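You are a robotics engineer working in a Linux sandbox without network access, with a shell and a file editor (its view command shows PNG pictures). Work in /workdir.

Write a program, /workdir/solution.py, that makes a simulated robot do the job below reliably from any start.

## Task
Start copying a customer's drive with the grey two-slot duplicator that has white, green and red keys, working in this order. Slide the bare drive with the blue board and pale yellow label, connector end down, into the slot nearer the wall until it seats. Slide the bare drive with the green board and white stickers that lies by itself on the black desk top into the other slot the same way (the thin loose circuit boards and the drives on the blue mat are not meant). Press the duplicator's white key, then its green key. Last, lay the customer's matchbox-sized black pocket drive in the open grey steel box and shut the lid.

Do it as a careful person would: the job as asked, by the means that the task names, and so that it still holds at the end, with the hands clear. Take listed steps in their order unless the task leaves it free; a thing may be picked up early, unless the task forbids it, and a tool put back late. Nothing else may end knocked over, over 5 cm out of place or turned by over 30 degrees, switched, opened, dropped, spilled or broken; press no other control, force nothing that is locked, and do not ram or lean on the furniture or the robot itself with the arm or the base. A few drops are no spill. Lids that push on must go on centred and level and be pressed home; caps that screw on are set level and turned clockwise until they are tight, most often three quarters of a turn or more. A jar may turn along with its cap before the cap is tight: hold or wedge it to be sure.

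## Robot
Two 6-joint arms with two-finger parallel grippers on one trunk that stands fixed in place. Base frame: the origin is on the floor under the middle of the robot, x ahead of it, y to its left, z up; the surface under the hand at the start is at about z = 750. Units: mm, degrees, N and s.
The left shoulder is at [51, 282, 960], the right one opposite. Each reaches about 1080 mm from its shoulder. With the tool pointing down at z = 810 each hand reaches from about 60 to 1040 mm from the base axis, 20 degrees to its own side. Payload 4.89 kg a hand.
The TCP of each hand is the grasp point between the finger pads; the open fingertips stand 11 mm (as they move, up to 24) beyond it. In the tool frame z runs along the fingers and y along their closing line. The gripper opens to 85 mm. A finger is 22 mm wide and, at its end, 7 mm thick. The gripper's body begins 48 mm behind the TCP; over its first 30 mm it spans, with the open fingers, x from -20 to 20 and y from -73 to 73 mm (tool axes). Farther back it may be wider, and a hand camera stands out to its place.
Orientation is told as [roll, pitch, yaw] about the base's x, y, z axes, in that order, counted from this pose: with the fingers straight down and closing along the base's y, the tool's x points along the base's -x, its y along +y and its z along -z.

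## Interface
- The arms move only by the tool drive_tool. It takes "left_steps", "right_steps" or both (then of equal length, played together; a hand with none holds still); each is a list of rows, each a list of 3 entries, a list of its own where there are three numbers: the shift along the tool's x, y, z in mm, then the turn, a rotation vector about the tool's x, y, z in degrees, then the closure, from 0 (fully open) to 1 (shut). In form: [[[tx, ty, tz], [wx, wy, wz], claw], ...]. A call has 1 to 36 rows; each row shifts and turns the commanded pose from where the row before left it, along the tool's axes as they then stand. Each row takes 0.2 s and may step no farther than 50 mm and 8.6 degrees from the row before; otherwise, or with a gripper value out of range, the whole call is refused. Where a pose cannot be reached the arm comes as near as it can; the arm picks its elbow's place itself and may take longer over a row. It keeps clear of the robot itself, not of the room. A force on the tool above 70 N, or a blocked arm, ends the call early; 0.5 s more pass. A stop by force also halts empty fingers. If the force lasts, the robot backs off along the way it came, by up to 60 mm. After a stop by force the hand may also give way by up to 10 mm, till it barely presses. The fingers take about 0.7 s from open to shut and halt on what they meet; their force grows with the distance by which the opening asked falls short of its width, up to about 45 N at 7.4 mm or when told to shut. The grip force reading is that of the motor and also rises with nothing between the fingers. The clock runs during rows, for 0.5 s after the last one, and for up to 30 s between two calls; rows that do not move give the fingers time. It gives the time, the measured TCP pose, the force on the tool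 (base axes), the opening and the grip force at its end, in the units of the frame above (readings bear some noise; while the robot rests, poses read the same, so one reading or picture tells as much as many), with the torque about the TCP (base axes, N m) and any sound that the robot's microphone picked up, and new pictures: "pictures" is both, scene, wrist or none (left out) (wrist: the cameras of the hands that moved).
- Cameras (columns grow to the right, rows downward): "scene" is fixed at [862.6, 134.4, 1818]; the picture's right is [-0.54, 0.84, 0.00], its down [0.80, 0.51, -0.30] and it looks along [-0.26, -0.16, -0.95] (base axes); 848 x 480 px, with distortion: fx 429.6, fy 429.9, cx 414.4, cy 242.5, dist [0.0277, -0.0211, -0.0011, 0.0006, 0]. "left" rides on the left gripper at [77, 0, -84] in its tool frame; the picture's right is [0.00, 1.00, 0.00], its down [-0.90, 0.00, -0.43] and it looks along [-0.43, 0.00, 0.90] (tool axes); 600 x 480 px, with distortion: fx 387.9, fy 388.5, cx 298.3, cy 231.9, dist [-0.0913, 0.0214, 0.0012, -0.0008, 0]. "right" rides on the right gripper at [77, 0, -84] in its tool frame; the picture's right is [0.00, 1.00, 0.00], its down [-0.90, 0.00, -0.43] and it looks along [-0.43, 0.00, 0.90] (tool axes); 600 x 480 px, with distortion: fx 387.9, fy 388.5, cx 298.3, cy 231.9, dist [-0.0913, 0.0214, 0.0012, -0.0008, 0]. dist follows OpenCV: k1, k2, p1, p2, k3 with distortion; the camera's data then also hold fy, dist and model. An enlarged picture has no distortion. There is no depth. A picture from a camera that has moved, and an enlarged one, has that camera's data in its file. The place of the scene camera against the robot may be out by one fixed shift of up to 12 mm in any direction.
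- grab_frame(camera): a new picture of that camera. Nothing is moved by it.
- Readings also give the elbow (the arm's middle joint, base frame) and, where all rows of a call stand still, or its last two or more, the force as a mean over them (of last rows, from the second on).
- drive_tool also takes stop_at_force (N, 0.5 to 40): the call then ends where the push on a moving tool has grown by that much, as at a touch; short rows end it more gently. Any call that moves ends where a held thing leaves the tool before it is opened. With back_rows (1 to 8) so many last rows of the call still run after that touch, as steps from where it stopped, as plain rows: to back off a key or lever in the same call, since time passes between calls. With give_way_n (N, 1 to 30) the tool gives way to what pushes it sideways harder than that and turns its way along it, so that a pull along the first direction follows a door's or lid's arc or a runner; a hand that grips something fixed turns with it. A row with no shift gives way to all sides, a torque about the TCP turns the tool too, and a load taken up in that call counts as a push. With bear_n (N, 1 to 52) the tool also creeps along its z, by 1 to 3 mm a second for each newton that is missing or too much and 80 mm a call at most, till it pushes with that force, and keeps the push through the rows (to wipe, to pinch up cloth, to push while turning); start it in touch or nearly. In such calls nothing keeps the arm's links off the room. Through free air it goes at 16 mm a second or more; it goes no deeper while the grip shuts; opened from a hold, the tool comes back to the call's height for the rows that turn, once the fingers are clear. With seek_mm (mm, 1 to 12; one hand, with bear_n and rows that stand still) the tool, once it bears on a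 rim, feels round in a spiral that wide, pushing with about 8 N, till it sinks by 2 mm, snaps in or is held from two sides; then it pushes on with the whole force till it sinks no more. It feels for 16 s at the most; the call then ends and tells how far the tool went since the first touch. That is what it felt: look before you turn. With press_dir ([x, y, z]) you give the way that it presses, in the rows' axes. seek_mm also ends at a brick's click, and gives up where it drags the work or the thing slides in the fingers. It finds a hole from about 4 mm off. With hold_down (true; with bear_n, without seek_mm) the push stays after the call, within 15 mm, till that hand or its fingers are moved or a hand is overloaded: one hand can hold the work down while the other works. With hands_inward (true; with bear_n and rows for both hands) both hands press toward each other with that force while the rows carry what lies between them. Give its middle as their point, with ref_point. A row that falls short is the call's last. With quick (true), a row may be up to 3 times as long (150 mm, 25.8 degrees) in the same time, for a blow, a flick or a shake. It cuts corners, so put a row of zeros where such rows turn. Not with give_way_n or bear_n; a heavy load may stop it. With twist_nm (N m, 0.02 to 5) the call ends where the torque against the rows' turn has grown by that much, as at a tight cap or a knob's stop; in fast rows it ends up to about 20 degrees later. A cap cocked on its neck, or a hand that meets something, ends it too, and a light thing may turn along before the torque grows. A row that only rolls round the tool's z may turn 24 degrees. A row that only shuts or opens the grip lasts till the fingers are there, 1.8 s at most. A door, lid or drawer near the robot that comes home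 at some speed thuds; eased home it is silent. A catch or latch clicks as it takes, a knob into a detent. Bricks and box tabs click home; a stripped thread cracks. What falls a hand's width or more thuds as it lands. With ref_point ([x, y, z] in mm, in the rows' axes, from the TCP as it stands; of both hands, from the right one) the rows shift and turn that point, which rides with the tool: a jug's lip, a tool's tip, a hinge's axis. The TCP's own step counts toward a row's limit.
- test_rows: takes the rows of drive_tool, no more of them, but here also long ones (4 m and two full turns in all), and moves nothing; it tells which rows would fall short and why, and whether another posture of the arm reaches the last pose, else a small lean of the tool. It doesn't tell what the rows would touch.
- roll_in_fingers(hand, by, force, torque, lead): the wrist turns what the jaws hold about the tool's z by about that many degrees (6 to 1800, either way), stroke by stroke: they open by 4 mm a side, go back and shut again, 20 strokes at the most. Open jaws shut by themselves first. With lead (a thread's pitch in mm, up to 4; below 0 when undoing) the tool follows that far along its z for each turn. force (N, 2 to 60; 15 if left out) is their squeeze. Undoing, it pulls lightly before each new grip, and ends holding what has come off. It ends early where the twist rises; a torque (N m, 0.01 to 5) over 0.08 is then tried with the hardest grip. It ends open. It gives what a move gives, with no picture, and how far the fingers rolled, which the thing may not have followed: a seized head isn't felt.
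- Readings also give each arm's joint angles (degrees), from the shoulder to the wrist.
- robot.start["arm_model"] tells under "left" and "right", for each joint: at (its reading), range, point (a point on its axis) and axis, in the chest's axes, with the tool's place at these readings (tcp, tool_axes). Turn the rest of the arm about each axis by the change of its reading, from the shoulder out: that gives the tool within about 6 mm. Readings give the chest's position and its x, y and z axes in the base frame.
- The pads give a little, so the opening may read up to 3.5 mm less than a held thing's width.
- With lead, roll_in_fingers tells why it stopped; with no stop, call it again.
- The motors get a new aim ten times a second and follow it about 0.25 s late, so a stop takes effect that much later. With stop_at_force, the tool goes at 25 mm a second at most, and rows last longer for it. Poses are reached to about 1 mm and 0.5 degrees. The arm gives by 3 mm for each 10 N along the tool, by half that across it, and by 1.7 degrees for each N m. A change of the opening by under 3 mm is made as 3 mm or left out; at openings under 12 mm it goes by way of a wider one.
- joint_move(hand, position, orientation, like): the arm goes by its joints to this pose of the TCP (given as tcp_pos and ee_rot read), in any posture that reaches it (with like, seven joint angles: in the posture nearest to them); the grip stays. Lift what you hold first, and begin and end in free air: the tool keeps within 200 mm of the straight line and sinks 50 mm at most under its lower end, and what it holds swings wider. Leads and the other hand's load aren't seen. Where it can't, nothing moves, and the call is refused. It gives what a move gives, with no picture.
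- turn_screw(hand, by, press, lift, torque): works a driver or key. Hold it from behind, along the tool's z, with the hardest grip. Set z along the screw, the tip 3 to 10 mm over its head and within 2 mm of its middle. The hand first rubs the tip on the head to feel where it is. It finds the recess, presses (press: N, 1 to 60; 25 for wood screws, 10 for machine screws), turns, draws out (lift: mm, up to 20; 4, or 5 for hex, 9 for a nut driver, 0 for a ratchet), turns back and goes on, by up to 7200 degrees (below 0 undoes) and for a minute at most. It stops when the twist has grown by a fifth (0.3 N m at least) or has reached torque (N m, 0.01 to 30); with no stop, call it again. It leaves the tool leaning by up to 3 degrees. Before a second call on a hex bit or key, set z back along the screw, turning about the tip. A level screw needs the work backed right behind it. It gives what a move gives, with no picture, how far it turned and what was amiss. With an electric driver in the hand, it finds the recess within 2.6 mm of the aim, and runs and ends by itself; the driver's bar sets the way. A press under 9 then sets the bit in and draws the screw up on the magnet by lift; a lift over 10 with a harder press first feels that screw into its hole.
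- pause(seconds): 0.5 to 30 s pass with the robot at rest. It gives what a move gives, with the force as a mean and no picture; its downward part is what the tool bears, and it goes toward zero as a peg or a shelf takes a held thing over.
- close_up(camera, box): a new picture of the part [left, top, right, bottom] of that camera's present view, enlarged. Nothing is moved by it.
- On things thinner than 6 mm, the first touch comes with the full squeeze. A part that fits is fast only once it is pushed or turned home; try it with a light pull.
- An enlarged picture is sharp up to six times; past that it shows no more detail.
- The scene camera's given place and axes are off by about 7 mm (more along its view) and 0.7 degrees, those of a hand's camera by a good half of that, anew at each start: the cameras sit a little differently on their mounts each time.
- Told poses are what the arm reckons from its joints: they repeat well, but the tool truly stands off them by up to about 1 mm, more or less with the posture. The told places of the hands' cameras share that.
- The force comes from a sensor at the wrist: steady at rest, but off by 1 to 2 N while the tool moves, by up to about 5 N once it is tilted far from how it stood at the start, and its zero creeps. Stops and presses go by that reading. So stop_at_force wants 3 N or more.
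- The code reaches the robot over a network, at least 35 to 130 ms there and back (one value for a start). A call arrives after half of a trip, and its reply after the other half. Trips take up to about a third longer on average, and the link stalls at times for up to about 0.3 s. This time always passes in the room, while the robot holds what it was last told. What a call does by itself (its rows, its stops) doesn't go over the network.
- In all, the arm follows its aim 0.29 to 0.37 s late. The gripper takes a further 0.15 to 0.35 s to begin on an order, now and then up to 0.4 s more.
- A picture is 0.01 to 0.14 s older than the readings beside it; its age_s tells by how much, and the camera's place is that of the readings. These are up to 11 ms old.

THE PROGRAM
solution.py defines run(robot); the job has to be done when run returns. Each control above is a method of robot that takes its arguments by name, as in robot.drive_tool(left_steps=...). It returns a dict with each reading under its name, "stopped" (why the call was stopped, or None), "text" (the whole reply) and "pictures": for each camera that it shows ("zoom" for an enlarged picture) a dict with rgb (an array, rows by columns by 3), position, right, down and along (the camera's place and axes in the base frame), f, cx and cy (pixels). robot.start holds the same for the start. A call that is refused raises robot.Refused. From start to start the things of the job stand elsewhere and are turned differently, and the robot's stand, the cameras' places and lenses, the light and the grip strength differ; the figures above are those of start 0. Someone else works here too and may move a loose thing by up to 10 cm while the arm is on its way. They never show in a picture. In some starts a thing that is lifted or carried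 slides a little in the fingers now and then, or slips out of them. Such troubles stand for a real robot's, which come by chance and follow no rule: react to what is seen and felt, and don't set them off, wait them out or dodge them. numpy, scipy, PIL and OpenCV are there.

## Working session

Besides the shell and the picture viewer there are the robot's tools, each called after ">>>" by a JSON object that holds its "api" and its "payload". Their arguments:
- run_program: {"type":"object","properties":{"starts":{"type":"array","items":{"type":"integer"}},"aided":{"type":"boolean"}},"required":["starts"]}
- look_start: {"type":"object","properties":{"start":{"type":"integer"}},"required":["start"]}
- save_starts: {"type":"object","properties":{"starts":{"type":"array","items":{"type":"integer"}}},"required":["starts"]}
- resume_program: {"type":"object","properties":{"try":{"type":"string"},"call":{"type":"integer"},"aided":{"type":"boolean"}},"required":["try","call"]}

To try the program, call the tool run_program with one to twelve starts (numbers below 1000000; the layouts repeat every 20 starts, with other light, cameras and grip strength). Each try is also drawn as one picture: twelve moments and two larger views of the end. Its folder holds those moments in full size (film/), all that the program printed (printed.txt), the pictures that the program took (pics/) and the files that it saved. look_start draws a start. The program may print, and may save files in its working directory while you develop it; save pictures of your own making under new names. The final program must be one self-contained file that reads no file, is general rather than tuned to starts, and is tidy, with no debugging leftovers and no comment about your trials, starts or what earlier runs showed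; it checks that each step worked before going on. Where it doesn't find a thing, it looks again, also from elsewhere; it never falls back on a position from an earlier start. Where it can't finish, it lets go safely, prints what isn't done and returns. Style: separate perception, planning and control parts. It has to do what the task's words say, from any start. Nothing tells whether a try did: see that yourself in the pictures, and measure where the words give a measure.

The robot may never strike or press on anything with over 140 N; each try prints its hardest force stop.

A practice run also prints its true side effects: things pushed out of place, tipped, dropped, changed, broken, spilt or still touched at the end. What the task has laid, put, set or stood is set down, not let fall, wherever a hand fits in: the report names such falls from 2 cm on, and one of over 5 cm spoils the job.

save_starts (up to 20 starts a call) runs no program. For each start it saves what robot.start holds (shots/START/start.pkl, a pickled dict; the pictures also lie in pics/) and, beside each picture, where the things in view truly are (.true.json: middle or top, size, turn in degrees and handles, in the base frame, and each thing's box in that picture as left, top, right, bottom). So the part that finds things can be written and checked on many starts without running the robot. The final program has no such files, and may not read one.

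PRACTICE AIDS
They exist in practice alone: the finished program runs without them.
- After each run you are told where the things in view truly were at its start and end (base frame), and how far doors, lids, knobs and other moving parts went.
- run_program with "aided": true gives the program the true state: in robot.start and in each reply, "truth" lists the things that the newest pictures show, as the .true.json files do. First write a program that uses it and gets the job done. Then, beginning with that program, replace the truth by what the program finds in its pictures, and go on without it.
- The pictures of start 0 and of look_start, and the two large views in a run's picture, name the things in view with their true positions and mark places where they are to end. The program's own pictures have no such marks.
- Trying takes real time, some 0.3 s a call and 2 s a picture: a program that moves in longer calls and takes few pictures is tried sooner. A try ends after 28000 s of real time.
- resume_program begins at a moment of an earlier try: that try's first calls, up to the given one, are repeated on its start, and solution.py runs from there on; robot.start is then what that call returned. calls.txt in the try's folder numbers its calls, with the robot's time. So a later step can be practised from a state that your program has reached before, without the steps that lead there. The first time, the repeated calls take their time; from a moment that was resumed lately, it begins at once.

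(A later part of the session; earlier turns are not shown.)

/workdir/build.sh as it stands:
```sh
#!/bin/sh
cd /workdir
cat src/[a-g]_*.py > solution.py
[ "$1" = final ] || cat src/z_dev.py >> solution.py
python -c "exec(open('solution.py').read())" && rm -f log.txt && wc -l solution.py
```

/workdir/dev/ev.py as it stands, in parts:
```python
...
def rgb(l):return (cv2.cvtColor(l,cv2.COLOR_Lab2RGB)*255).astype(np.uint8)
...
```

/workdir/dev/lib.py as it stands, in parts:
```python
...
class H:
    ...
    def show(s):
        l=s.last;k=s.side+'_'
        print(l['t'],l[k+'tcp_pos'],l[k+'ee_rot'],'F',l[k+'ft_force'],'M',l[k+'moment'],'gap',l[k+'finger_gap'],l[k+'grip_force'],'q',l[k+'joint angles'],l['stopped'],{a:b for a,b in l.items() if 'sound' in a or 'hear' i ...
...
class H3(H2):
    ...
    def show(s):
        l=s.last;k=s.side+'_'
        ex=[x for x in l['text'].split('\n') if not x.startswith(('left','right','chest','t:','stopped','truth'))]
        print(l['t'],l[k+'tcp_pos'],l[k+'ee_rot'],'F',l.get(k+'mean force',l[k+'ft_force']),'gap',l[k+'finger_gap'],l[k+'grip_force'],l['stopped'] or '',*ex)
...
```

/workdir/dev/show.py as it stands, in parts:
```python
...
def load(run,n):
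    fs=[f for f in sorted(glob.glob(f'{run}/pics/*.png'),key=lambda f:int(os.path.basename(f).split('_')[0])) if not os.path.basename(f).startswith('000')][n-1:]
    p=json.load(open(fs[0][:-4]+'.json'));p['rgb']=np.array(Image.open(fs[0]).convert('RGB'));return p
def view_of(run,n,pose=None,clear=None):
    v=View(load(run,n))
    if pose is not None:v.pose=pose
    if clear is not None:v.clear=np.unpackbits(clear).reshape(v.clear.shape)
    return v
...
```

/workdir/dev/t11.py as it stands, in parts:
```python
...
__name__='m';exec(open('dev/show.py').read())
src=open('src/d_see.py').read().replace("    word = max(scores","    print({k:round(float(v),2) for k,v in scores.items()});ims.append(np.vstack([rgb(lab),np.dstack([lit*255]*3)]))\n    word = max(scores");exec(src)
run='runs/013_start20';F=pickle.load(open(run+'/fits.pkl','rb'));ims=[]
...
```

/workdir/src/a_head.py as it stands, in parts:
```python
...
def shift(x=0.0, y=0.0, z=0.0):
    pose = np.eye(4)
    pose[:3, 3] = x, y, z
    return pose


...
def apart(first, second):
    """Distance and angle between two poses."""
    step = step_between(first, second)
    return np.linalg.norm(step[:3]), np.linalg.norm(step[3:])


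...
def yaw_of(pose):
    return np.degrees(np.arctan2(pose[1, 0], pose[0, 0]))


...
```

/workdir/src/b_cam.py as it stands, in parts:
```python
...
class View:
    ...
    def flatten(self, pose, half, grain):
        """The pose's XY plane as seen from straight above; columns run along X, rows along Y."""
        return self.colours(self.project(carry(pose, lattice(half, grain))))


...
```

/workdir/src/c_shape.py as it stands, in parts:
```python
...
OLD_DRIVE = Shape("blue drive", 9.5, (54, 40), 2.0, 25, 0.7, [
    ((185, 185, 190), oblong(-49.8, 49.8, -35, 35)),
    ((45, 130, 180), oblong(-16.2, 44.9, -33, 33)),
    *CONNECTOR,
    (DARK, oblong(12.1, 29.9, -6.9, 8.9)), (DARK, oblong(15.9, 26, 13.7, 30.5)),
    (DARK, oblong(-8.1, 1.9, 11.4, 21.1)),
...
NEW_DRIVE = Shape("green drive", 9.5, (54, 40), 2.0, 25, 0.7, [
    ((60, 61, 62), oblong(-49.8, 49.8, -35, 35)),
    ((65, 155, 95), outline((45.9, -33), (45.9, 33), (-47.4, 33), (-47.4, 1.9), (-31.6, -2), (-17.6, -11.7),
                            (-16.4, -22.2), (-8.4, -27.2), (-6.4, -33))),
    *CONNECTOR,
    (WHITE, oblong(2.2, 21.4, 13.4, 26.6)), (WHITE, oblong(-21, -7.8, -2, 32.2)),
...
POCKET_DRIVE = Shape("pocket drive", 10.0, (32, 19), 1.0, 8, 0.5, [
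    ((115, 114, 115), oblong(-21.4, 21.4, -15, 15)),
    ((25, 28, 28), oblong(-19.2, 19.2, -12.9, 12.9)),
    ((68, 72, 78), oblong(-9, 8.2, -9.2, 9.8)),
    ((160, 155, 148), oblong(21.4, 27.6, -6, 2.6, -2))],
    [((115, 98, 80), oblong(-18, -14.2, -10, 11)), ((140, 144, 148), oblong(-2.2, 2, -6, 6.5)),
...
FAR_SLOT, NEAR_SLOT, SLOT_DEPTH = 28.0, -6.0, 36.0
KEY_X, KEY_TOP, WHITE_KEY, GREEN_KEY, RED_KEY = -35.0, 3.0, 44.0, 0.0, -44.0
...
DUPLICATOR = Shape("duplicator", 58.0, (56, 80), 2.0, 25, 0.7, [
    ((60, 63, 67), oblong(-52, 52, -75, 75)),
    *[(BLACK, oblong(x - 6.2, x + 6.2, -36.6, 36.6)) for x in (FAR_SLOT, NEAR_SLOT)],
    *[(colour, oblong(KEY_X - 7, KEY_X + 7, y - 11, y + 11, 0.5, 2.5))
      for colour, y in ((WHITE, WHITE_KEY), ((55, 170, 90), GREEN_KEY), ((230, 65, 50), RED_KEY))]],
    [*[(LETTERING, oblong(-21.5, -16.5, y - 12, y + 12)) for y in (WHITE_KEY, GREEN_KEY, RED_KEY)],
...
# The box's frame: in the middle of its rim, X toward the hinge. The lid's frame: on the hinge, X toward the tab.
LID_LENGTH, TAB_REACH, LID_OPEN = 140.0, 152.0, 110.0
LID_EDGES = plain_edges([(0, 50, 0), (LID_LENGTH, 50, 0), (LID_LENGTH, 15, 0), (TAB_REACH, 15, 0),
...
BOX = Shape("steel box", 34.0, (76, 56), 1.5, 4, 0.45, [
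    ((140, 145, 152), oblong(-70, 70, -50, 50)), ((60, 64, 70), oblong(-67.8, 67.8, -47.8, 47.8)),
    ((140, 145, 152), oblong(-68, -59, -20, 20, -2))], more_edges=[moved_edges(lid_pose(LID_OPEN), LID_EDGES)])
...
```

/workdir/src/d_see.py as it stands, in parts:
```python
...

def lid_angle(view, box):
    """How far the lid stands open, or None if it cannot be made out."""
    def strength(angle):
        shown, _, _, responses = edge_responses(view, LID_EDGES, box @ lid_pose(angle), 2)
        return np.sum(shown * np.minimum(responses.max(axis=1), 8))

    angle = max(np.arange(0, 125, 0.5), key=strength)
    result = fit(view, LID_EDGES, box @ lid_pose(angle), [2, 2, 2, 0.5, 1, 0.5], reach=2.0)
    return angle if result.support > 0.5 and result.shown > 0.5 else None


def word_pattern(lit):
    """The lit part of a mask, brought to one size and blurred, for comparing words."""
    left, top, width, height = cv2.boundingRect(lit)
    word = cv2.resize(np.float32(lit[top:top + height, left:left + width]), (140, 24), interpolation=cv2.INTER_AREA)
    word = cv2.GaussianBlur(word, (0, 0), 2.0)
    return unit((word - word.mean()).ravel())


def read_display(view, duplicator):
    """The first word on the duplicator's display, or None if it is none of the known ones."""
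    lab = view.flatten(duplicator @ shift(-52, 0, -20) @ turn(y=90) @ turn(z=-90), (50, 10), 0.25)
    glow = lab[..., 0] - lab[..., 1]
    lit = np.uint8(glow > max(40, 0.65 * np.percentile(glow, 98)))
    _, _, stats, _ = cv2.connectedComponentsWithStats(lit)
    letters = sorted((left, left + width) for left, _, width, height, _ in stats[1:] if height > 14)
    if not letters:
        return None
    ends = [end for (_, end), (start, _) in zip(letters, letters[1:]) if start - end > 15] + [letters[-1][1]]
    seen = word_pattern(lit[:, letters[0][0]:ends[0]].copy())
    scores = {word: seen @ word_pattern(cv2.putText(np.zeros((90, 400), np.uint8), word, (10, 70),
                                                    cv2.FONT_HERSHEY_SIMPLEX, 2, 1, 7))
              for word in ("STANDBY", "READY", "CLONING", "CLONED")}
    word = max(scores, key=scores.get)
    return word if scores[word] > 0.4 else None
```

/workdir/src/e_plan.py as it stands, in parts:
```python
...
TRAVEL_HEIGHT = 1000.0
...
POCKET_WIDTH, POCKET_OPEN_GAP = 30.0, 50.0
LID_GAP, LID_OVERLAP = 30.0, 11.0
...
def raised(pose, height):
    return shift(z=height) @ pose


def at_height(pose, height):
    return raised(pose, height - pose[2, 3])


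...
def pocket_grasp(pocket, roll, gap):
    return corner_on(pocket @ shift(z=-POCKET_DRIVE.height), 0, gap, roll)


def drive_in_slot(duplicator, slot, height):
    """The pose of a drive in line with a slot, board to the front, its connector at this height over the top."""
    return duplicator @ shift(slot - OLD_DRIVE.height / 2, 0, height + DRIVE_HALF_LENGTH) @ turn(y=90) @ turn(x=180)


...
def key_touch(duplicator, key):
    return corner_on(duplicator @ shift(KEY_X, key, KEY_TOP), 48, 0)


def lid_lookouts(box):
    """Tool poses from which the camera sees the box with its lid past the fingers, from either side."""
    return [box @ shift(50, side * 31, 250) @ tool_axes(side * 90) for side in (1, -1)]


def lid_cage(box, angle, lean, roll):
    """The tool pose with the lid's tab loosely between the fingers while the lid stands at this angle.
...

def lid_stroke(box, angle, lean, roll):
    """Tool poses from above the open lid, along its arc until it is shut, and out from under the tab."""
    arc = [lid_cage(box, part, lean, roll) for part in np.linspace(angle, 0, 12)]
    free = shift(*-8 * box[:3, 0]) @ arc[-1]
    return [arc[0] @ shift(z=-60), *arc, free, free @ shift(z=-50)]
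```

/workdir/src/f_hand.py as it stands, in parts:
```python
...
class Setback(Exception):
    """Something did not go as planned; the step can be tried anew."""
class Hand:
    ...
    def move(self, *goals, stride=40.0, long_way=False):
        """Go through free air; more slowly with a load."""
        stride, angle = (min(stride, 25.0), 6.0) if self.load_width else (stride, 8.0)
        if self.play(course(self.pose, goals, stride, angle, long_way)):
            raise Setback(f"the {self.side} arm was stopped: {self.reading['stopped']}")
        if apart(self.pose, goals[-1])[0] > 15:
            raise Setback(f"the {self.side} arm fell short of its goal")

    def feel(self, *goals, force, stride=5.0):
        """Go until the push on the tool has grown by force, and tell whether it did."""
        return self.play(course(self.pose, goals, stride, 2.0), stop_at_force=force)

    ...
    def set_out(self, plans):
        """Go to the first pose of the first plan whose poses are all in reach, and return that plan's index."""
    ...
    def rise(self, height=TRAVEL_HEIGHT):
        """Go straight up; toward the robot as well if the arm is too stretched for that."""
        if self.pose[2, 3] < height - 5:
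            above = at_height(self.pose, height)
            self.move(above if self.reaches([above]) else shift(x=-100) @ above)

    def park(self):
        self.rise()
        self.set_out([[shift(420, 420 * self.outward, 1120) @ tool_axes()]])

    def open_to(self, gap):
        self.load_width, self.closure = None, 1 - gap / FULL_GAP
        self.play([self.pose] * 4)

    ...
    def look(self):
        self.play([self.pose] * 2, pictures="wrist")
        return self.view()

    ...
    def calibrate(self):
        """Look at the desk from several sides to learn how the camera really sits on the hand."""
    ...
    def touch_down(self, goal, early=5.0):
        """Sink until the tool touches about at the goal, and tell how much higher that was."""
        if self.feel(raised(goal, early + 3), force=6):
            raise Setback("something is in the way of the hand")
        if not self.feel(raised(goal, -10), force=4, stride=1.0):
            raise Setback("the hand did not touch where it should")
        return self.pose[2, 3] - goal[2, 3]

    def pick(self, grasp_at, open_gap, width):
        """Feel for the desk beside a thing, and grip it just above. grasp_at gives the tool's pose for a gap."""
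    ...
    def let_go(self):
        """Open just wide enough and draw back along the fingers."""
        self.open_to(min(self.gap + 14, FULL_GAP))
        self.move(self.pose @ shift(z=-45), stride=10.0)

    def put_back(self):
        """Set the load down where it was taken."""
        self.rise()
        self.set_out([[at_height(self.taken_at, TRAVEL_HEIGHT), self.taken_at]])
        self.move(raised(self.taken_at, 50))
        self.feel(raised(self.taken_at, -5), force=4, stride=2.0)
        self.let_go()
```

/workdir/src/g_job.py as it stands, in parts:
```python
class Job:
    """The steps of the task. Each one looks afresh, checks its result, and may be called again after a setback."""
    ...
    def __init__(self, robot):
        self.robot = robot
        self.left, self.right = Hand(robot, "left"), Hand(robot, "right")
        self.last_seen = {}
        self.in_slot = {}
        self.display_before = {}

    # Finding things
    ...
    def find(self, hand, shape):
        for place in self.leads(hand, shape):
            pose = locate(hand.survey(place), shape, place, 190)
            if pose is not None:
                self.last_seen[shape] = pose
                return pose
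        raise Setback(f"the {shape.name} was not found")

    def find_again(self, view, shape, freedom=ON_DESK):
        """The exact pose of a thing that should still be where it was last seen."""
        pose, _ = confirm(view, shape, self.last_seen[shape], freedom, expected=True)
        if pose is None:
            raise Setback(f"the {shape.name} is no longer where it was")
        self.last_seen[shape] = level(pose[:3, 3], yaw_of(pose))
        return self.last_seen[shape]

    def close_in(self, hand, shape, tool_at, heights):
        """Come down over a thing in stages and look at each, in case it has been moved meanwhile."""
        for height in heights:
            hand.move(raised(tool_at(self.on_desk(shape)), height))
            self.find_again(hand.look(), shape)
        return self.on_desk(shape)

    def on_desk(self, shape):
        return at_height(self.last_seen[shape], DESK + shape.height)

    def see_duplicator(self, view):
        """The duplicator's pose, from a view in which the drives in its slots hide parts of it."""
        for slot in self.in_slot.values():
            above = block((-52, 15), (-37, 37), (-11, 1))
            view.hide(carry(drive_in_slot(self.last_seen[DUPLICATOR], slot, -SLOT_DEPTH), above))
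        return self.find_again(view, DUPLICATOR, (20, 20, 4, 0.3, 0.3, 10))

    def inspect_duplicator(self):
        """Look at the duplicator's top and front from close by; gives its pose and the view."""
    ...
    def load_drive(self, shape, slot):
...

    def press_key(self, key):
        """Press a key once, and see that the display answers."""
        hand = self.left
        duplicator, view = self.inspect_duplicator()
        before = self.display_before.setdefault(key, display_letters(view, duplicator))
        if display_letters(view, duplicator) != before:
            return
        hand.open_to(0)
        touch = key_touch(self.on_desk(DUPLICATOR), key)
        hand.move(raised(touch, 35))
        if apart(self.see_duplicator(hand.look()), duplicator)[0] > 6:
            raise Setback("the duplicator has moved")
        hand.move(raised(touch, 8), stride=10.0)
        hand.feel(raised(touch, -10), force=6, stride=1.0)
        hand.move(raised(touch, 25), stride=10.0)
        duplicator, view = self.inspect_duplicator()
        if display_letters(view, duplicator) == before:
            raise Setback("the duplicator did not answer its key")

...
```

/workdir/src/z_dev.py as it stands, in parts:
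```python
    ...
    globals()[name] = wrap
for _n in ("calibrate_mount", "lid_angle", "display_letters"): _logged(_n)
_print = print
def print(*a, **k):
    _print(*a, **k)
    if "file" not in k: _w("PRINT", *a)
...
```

View /workdir/pics/a.png

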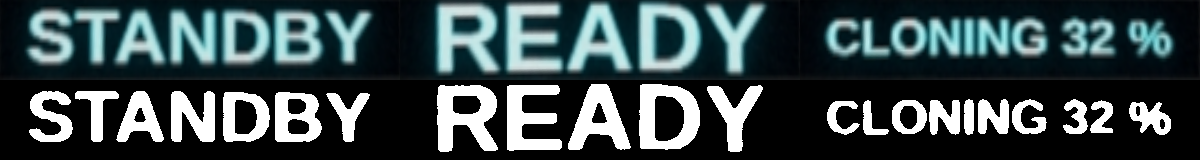

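```bash
cd /workdir && python - <<'E'
s=open('src/d_see.py').read()
s=s.replace("(50, 10), 0.25)","(50, 11), 0.25)")
s=s.replace('''    letters = sorted((left, left + width) for left, _, width, height, _ in stats[1:] if height > 14)
    if not letters:
        return None
    ends = [end for (_, end), (start, _) in zip(letters, letters[1:]) if start - end > 15] + [letters[-1][1]]
    seen = word_pattern(lit[:, letters[0][0]:ends[0]].copy())
''','''    letters = sorted((left, left + width, height) for left, _, width, height, _ in stats[1:] if height > 20)
    if not letters:
        return None
    ends = [end for (_, end, height), (start, _, _) in zip(letters, letters[1:]) if start - end > 0.3 * height]
    seen = word_pattern(lit[:, letters[0][0]:min([*ends, letters[-1][1]])].copy())
''')
open('src/d_see.py','w').write(s)

s=open('src/e_plan.py').read()
s=s[:s.index("def lid_stroke")]+'''def lid_stroke(box, angle, lean, roll):
    """Tool poses along the lid's arc until it is nearly shut, out from under the tab, and away."""
    arc = [lid_cage(box, part, lean, roll) for part in (*np.linspace(angle, 8, 11), 2)]
    free = shift(*-11 * box[:3, 0]) @ arc[-1]
    return [*arc, free, free @ shift(z=-50)]
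'''
open('src/e_plan.py','w').write(s)

s=open('src/g_job.py').read()
s=s.replace("        self.display_before = {}\n","")
s=s[:s.index("    def press_key")]+'''    def press_key(self, key, before, after):
        """Press a key if the display reads as it should before, and see that it then reads as it should after."""
        hand = self.left
        duplicator, view = self.inspect_duplicator()
        if read_display(view, duplicator) == before:
            hand.open_to(0)
            hand.move(raised(key_touch(self.on_desk(DUPLICATOR), key), 35))
            self.see_duplicator(hand.look())
            touch = key_touch(self.on_desk(DUPLICATOR), key)
            hand.move(raised(touch, 8), stride=10.0)
            hand.feel(raised(touch, -10), force=6, stride=1.0)
            hand.move(raised(touch, 25), stride=10.0)
            duplicator, view = self.inspect_duplicator()
        word = read_display(view, duplicator)
        if word not in after:
            raise Setback(f"the display reads {word or 'no known word'}")

    def change_hands(self):
        self.left.park()
        self.right.calibrate()

    def stow_pocket_drive(self):
        hand = self.right
        if not self.pocket_drive_in_box():
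            self.take_pocket_drive()
            hand.rise()
            rolls = (0, 30, -30, 60, -60)
            places = [pocket_in_box(self.on_desk(BOX), roll) for roll in rolls]
            roll = rolls[hand.set_out([[at_height(place, TRAVEL_HEIGHT), place] for place in places])]
            box = self.close_in(hand, BOX, lambda pose: pocket_in_box(pose, roll), (220, 130, 65))
            hand.touch_down(pocket_in_box(box, roll), early=12.0)
            hand.let_go()
            if not self.pocket_drive_in_box():
                raise Setback("the pocket drive is not in the box")

    def take_pocket_drive(self):
        hand, pocket = self.right, self.find(self.right, POCKET_DRIVE)
        rolls = (0, 180) if abs(yaw_of(pocket)) < 90 else (180, 0)
        grasps = [pocket_grasp(pocket, roll, POCKET_OPEN_GAP) for roll in rolls]
        roll = rolls[hand.set_out([[raised(grasp, 160), grasp] for grasp in grasps])]
        hand.open_to(POCKET_OPEN_GAP)
        pocket = self.close_in(hand, POCKET_DRIVE, lambda pose: pocket_grasp(pose, roll, POCKET_OPEN_GAP), (110, 40))
        hand.pick(lambda gap: pocket_grasp(pocket, roll, gap), POCKET_OPEN_GAP, POCKET_WIDTH)
        hand.move(raised(hand.pose, 20), stride=8.0)

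    def look_at_box(self):
        """A view of the whole box and its lid from above."""
        hand = self.right
        hand.rise()
        posts = sorted(box_lookouts(self.on_desk(BOX)), key=lambda post: apart(post, hand.pose)[1])
        hand.set_out([[post] for post in posts])
        return hand.look()

    def inspect_box(self):
        """The open box's pose, and a view of it from above."""
        for searched in (False, True):
            if searched or BOX not in self.last_seen:
                self.find(self.right, BOX)
            view = self.look_at_box()
            try:
                return self.find_again(view, BOX), view
            except Setback:
                if searched:
                    raise

    def pocket_drive_in_box(self):
        box, view = self.inspect_box()
        return holds_pocket_drive(view, box)

    def shut_lid(self):
        hand = self.right
        box, view = self.inspect_box()
        angle = lid_angle(view, box)
        if angle is None:
            raise Setback("the lid cannot be made out")
        ways = list(itertools.product((35, 28), (90, -90)))
        strokes = [lid_stroke(self.on_desk(BOX), angle, *way) for way in ways]
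        way = ways[hand.set_out([[at_height(stroke[0], TRAVEL_HEIGHT), *stroke] for stroke in strokes])]
        hand.open_to(LID_GAP)
        box = self.close_in(hand, BOX, lambda pose: lid_cage(pose, angle, *way), (30,))
        first, *arc, last, free, clear = lid_stroke(box, angle, *way)
        hand.move(first @ shift(z=-25))
        if hand.feel(first, force=4, stride=2.0) or hand.feel(*arc, force=10):
            hand.move(hand.pose @ shift(z=-50), stride=10.0)
            raise Setback("the fingers met something at the lid")
        hand.move(last, stride=1.5)
        hand.move(free, stride=0.8)
        hand.move(clear, stride=10.0)
        angle = lid_angle(self.look_at_box(), self.last_seen[BOX])
        if angle is None or angle > 3:
            raise Setback("the lid is not seen to be shut")

    def recover(self):
        """After a setback: put back what is still held, and get the hands up."""
        for hand in (self.left, self.right):
            if hand.load_width:
                hand.put_back()
            hand.rise()


def run(robot):
    job = Job(robot)
    steps = [("look over the desk", job.prepare),
             ("seat the blue drive in the far slot", lambda: job.load_drive(OLD_DRIVE, FAR_SLOT)),
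             ("seat the green drive in the near slot", lambda: job.load_drive(NEW_DRIVE, NEAR_SLOT)),
             ("press the white key", lambda: job.press_key(WHITE_KEY, "STANDBY", ["READY"])),
             ("press the green key", lambda: job.press_key(GREEN_KEY, "READY", ["CLONING", "CLONED"])),
             ("look over the box", job.change_hands),
             ("lay the pocket drive in the box", job.stow_pocket_drive),
             ("shut the lid", job.shut_lid)]
    for name, step in steps:
        for _ in range(3):
            try:
                step()
                break
            except Setback as setback:
                print(f"Setback while trying to {name}: {setback}")
                job.recover()
        else:
            print("not done", name)
            return
    job.right.park()
'''
open('src/g_job.py','w').write(s)
s=open('src/e_plan.py').read()
s=s.replace("def lid_lookouts","def box_lookouts")
s=s.replace('''def drive_in_slot(''','''def pocket_in_box(box, roll):
    """The tool pose that lays the held pocket drive on the middle of the box's floor."""
    return pocket_grasp(box @ shift(z=BOX_FLOOR + POCKET_DRIVE.height), roll, POCKET_WIDTH)


def drive_in_slot(''')
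open('src/e_plan.py','w').write(s)
s=open('src/c_shape.py').read()
s=s.replace("LID_LENGTH, TAB_REACH, LID_OPEN = 140.0, 152.0, 110.0","BOX_FLOOR, LID_LENGTH, TAB_REACH, LID_OPEN = -31.0, 140.0, 152.0, 110.0")
open('src/c_shape.py','w').write(s)
s=open('src/d_see.py').read()
s=s.replace('''def lid_angle(''','''def holds_pocket_drive(view, box):
    """Whether something with sharp contrasts, such as the pocket drive, lies on the box's plain floor."""
    lab = view.flatten(box @ shift(z=BOX_FLOOR + 5), (50, 32), 0.5)
    steepness = np.hypot(*np.gradient(cv2.GaussianBlur(lab[..., 0], (0, 0), 1.0)))
    return np.sum(steepness > 2.0) > 300


def lid_angle(''')
open('src/d_see.py','w').write(s)
s=open('src/z_dev.py').read()
s=s.replace('"display_letters")','"read_display", "holds_pocket_drive")')
open('src/z_dev.py','w').write(s)
E
cat > dev/t12.py <<'E'
import sys;sys.argv=['x']
__name__='m';exec(open('dev/show.py').read())
ims=[]
for run,ms in (('runs/014_start20',(2,12,13)),('runs/015_start20',(2,3))):
  F=pickle.load(open(run+'/fits.pkl','rb'))
  for m,name,g,p,c,vp in F:
    if name=='steel box' and m in ms:
        v=view_of(run,m,vp,c)
        lab=v.flatten(p@shift(z=BOX_FLOOR+5),(50,32),.5)
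        st=np.hypot(*np.gradient(cv2.GaussianBlur(lab[...,0],(0,0),1.)))
        print(m,[(st>t).sum() for t in (1,1.5,2,3)]);ims.append(np.vstack([rgb(lab),np.dstack([np.uint8(np.clip(st*60,0,255))]*3)]))
cv2.imwrite('pics/a.png',np.hstack(ims)[...,::-1])
E
python dev/t12.py; ./build.sh
```

```text
2 [np.int64(0), np.int64(0), np.int64(0), np.int64(0)]
2 [np.int64(0), np.int64(0), np.int64(0), np.int64(0)]
12 [np.int64(6333), np.int64(5521), np.int64(4927), np.int64(4031)]
13 [np.int64(6597), np.int64(5734), np.int64(4961), np.int64(3816)]
2 [np.int64(5353), np.int64(4630), np.int64(4025), np.int64(3084)]
3 [np.int64(7069), np.int64(5296), np.int64(4582), np.int64(3470)]
1168 solution.py
```

View /workdir/pics/a.png

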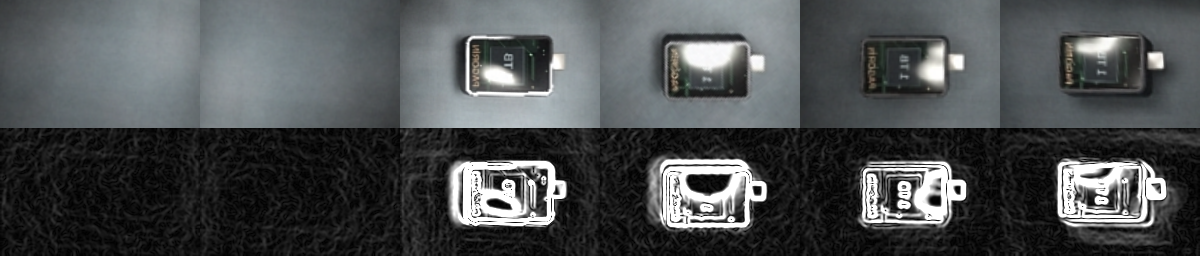

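```bash
cd /workdir && sed -i 's/steepness > 2.0) > 300/steepness > 2.0) > 1000/' src/d_see.py && ./build.sh
```

```text
1168 solution.py
```

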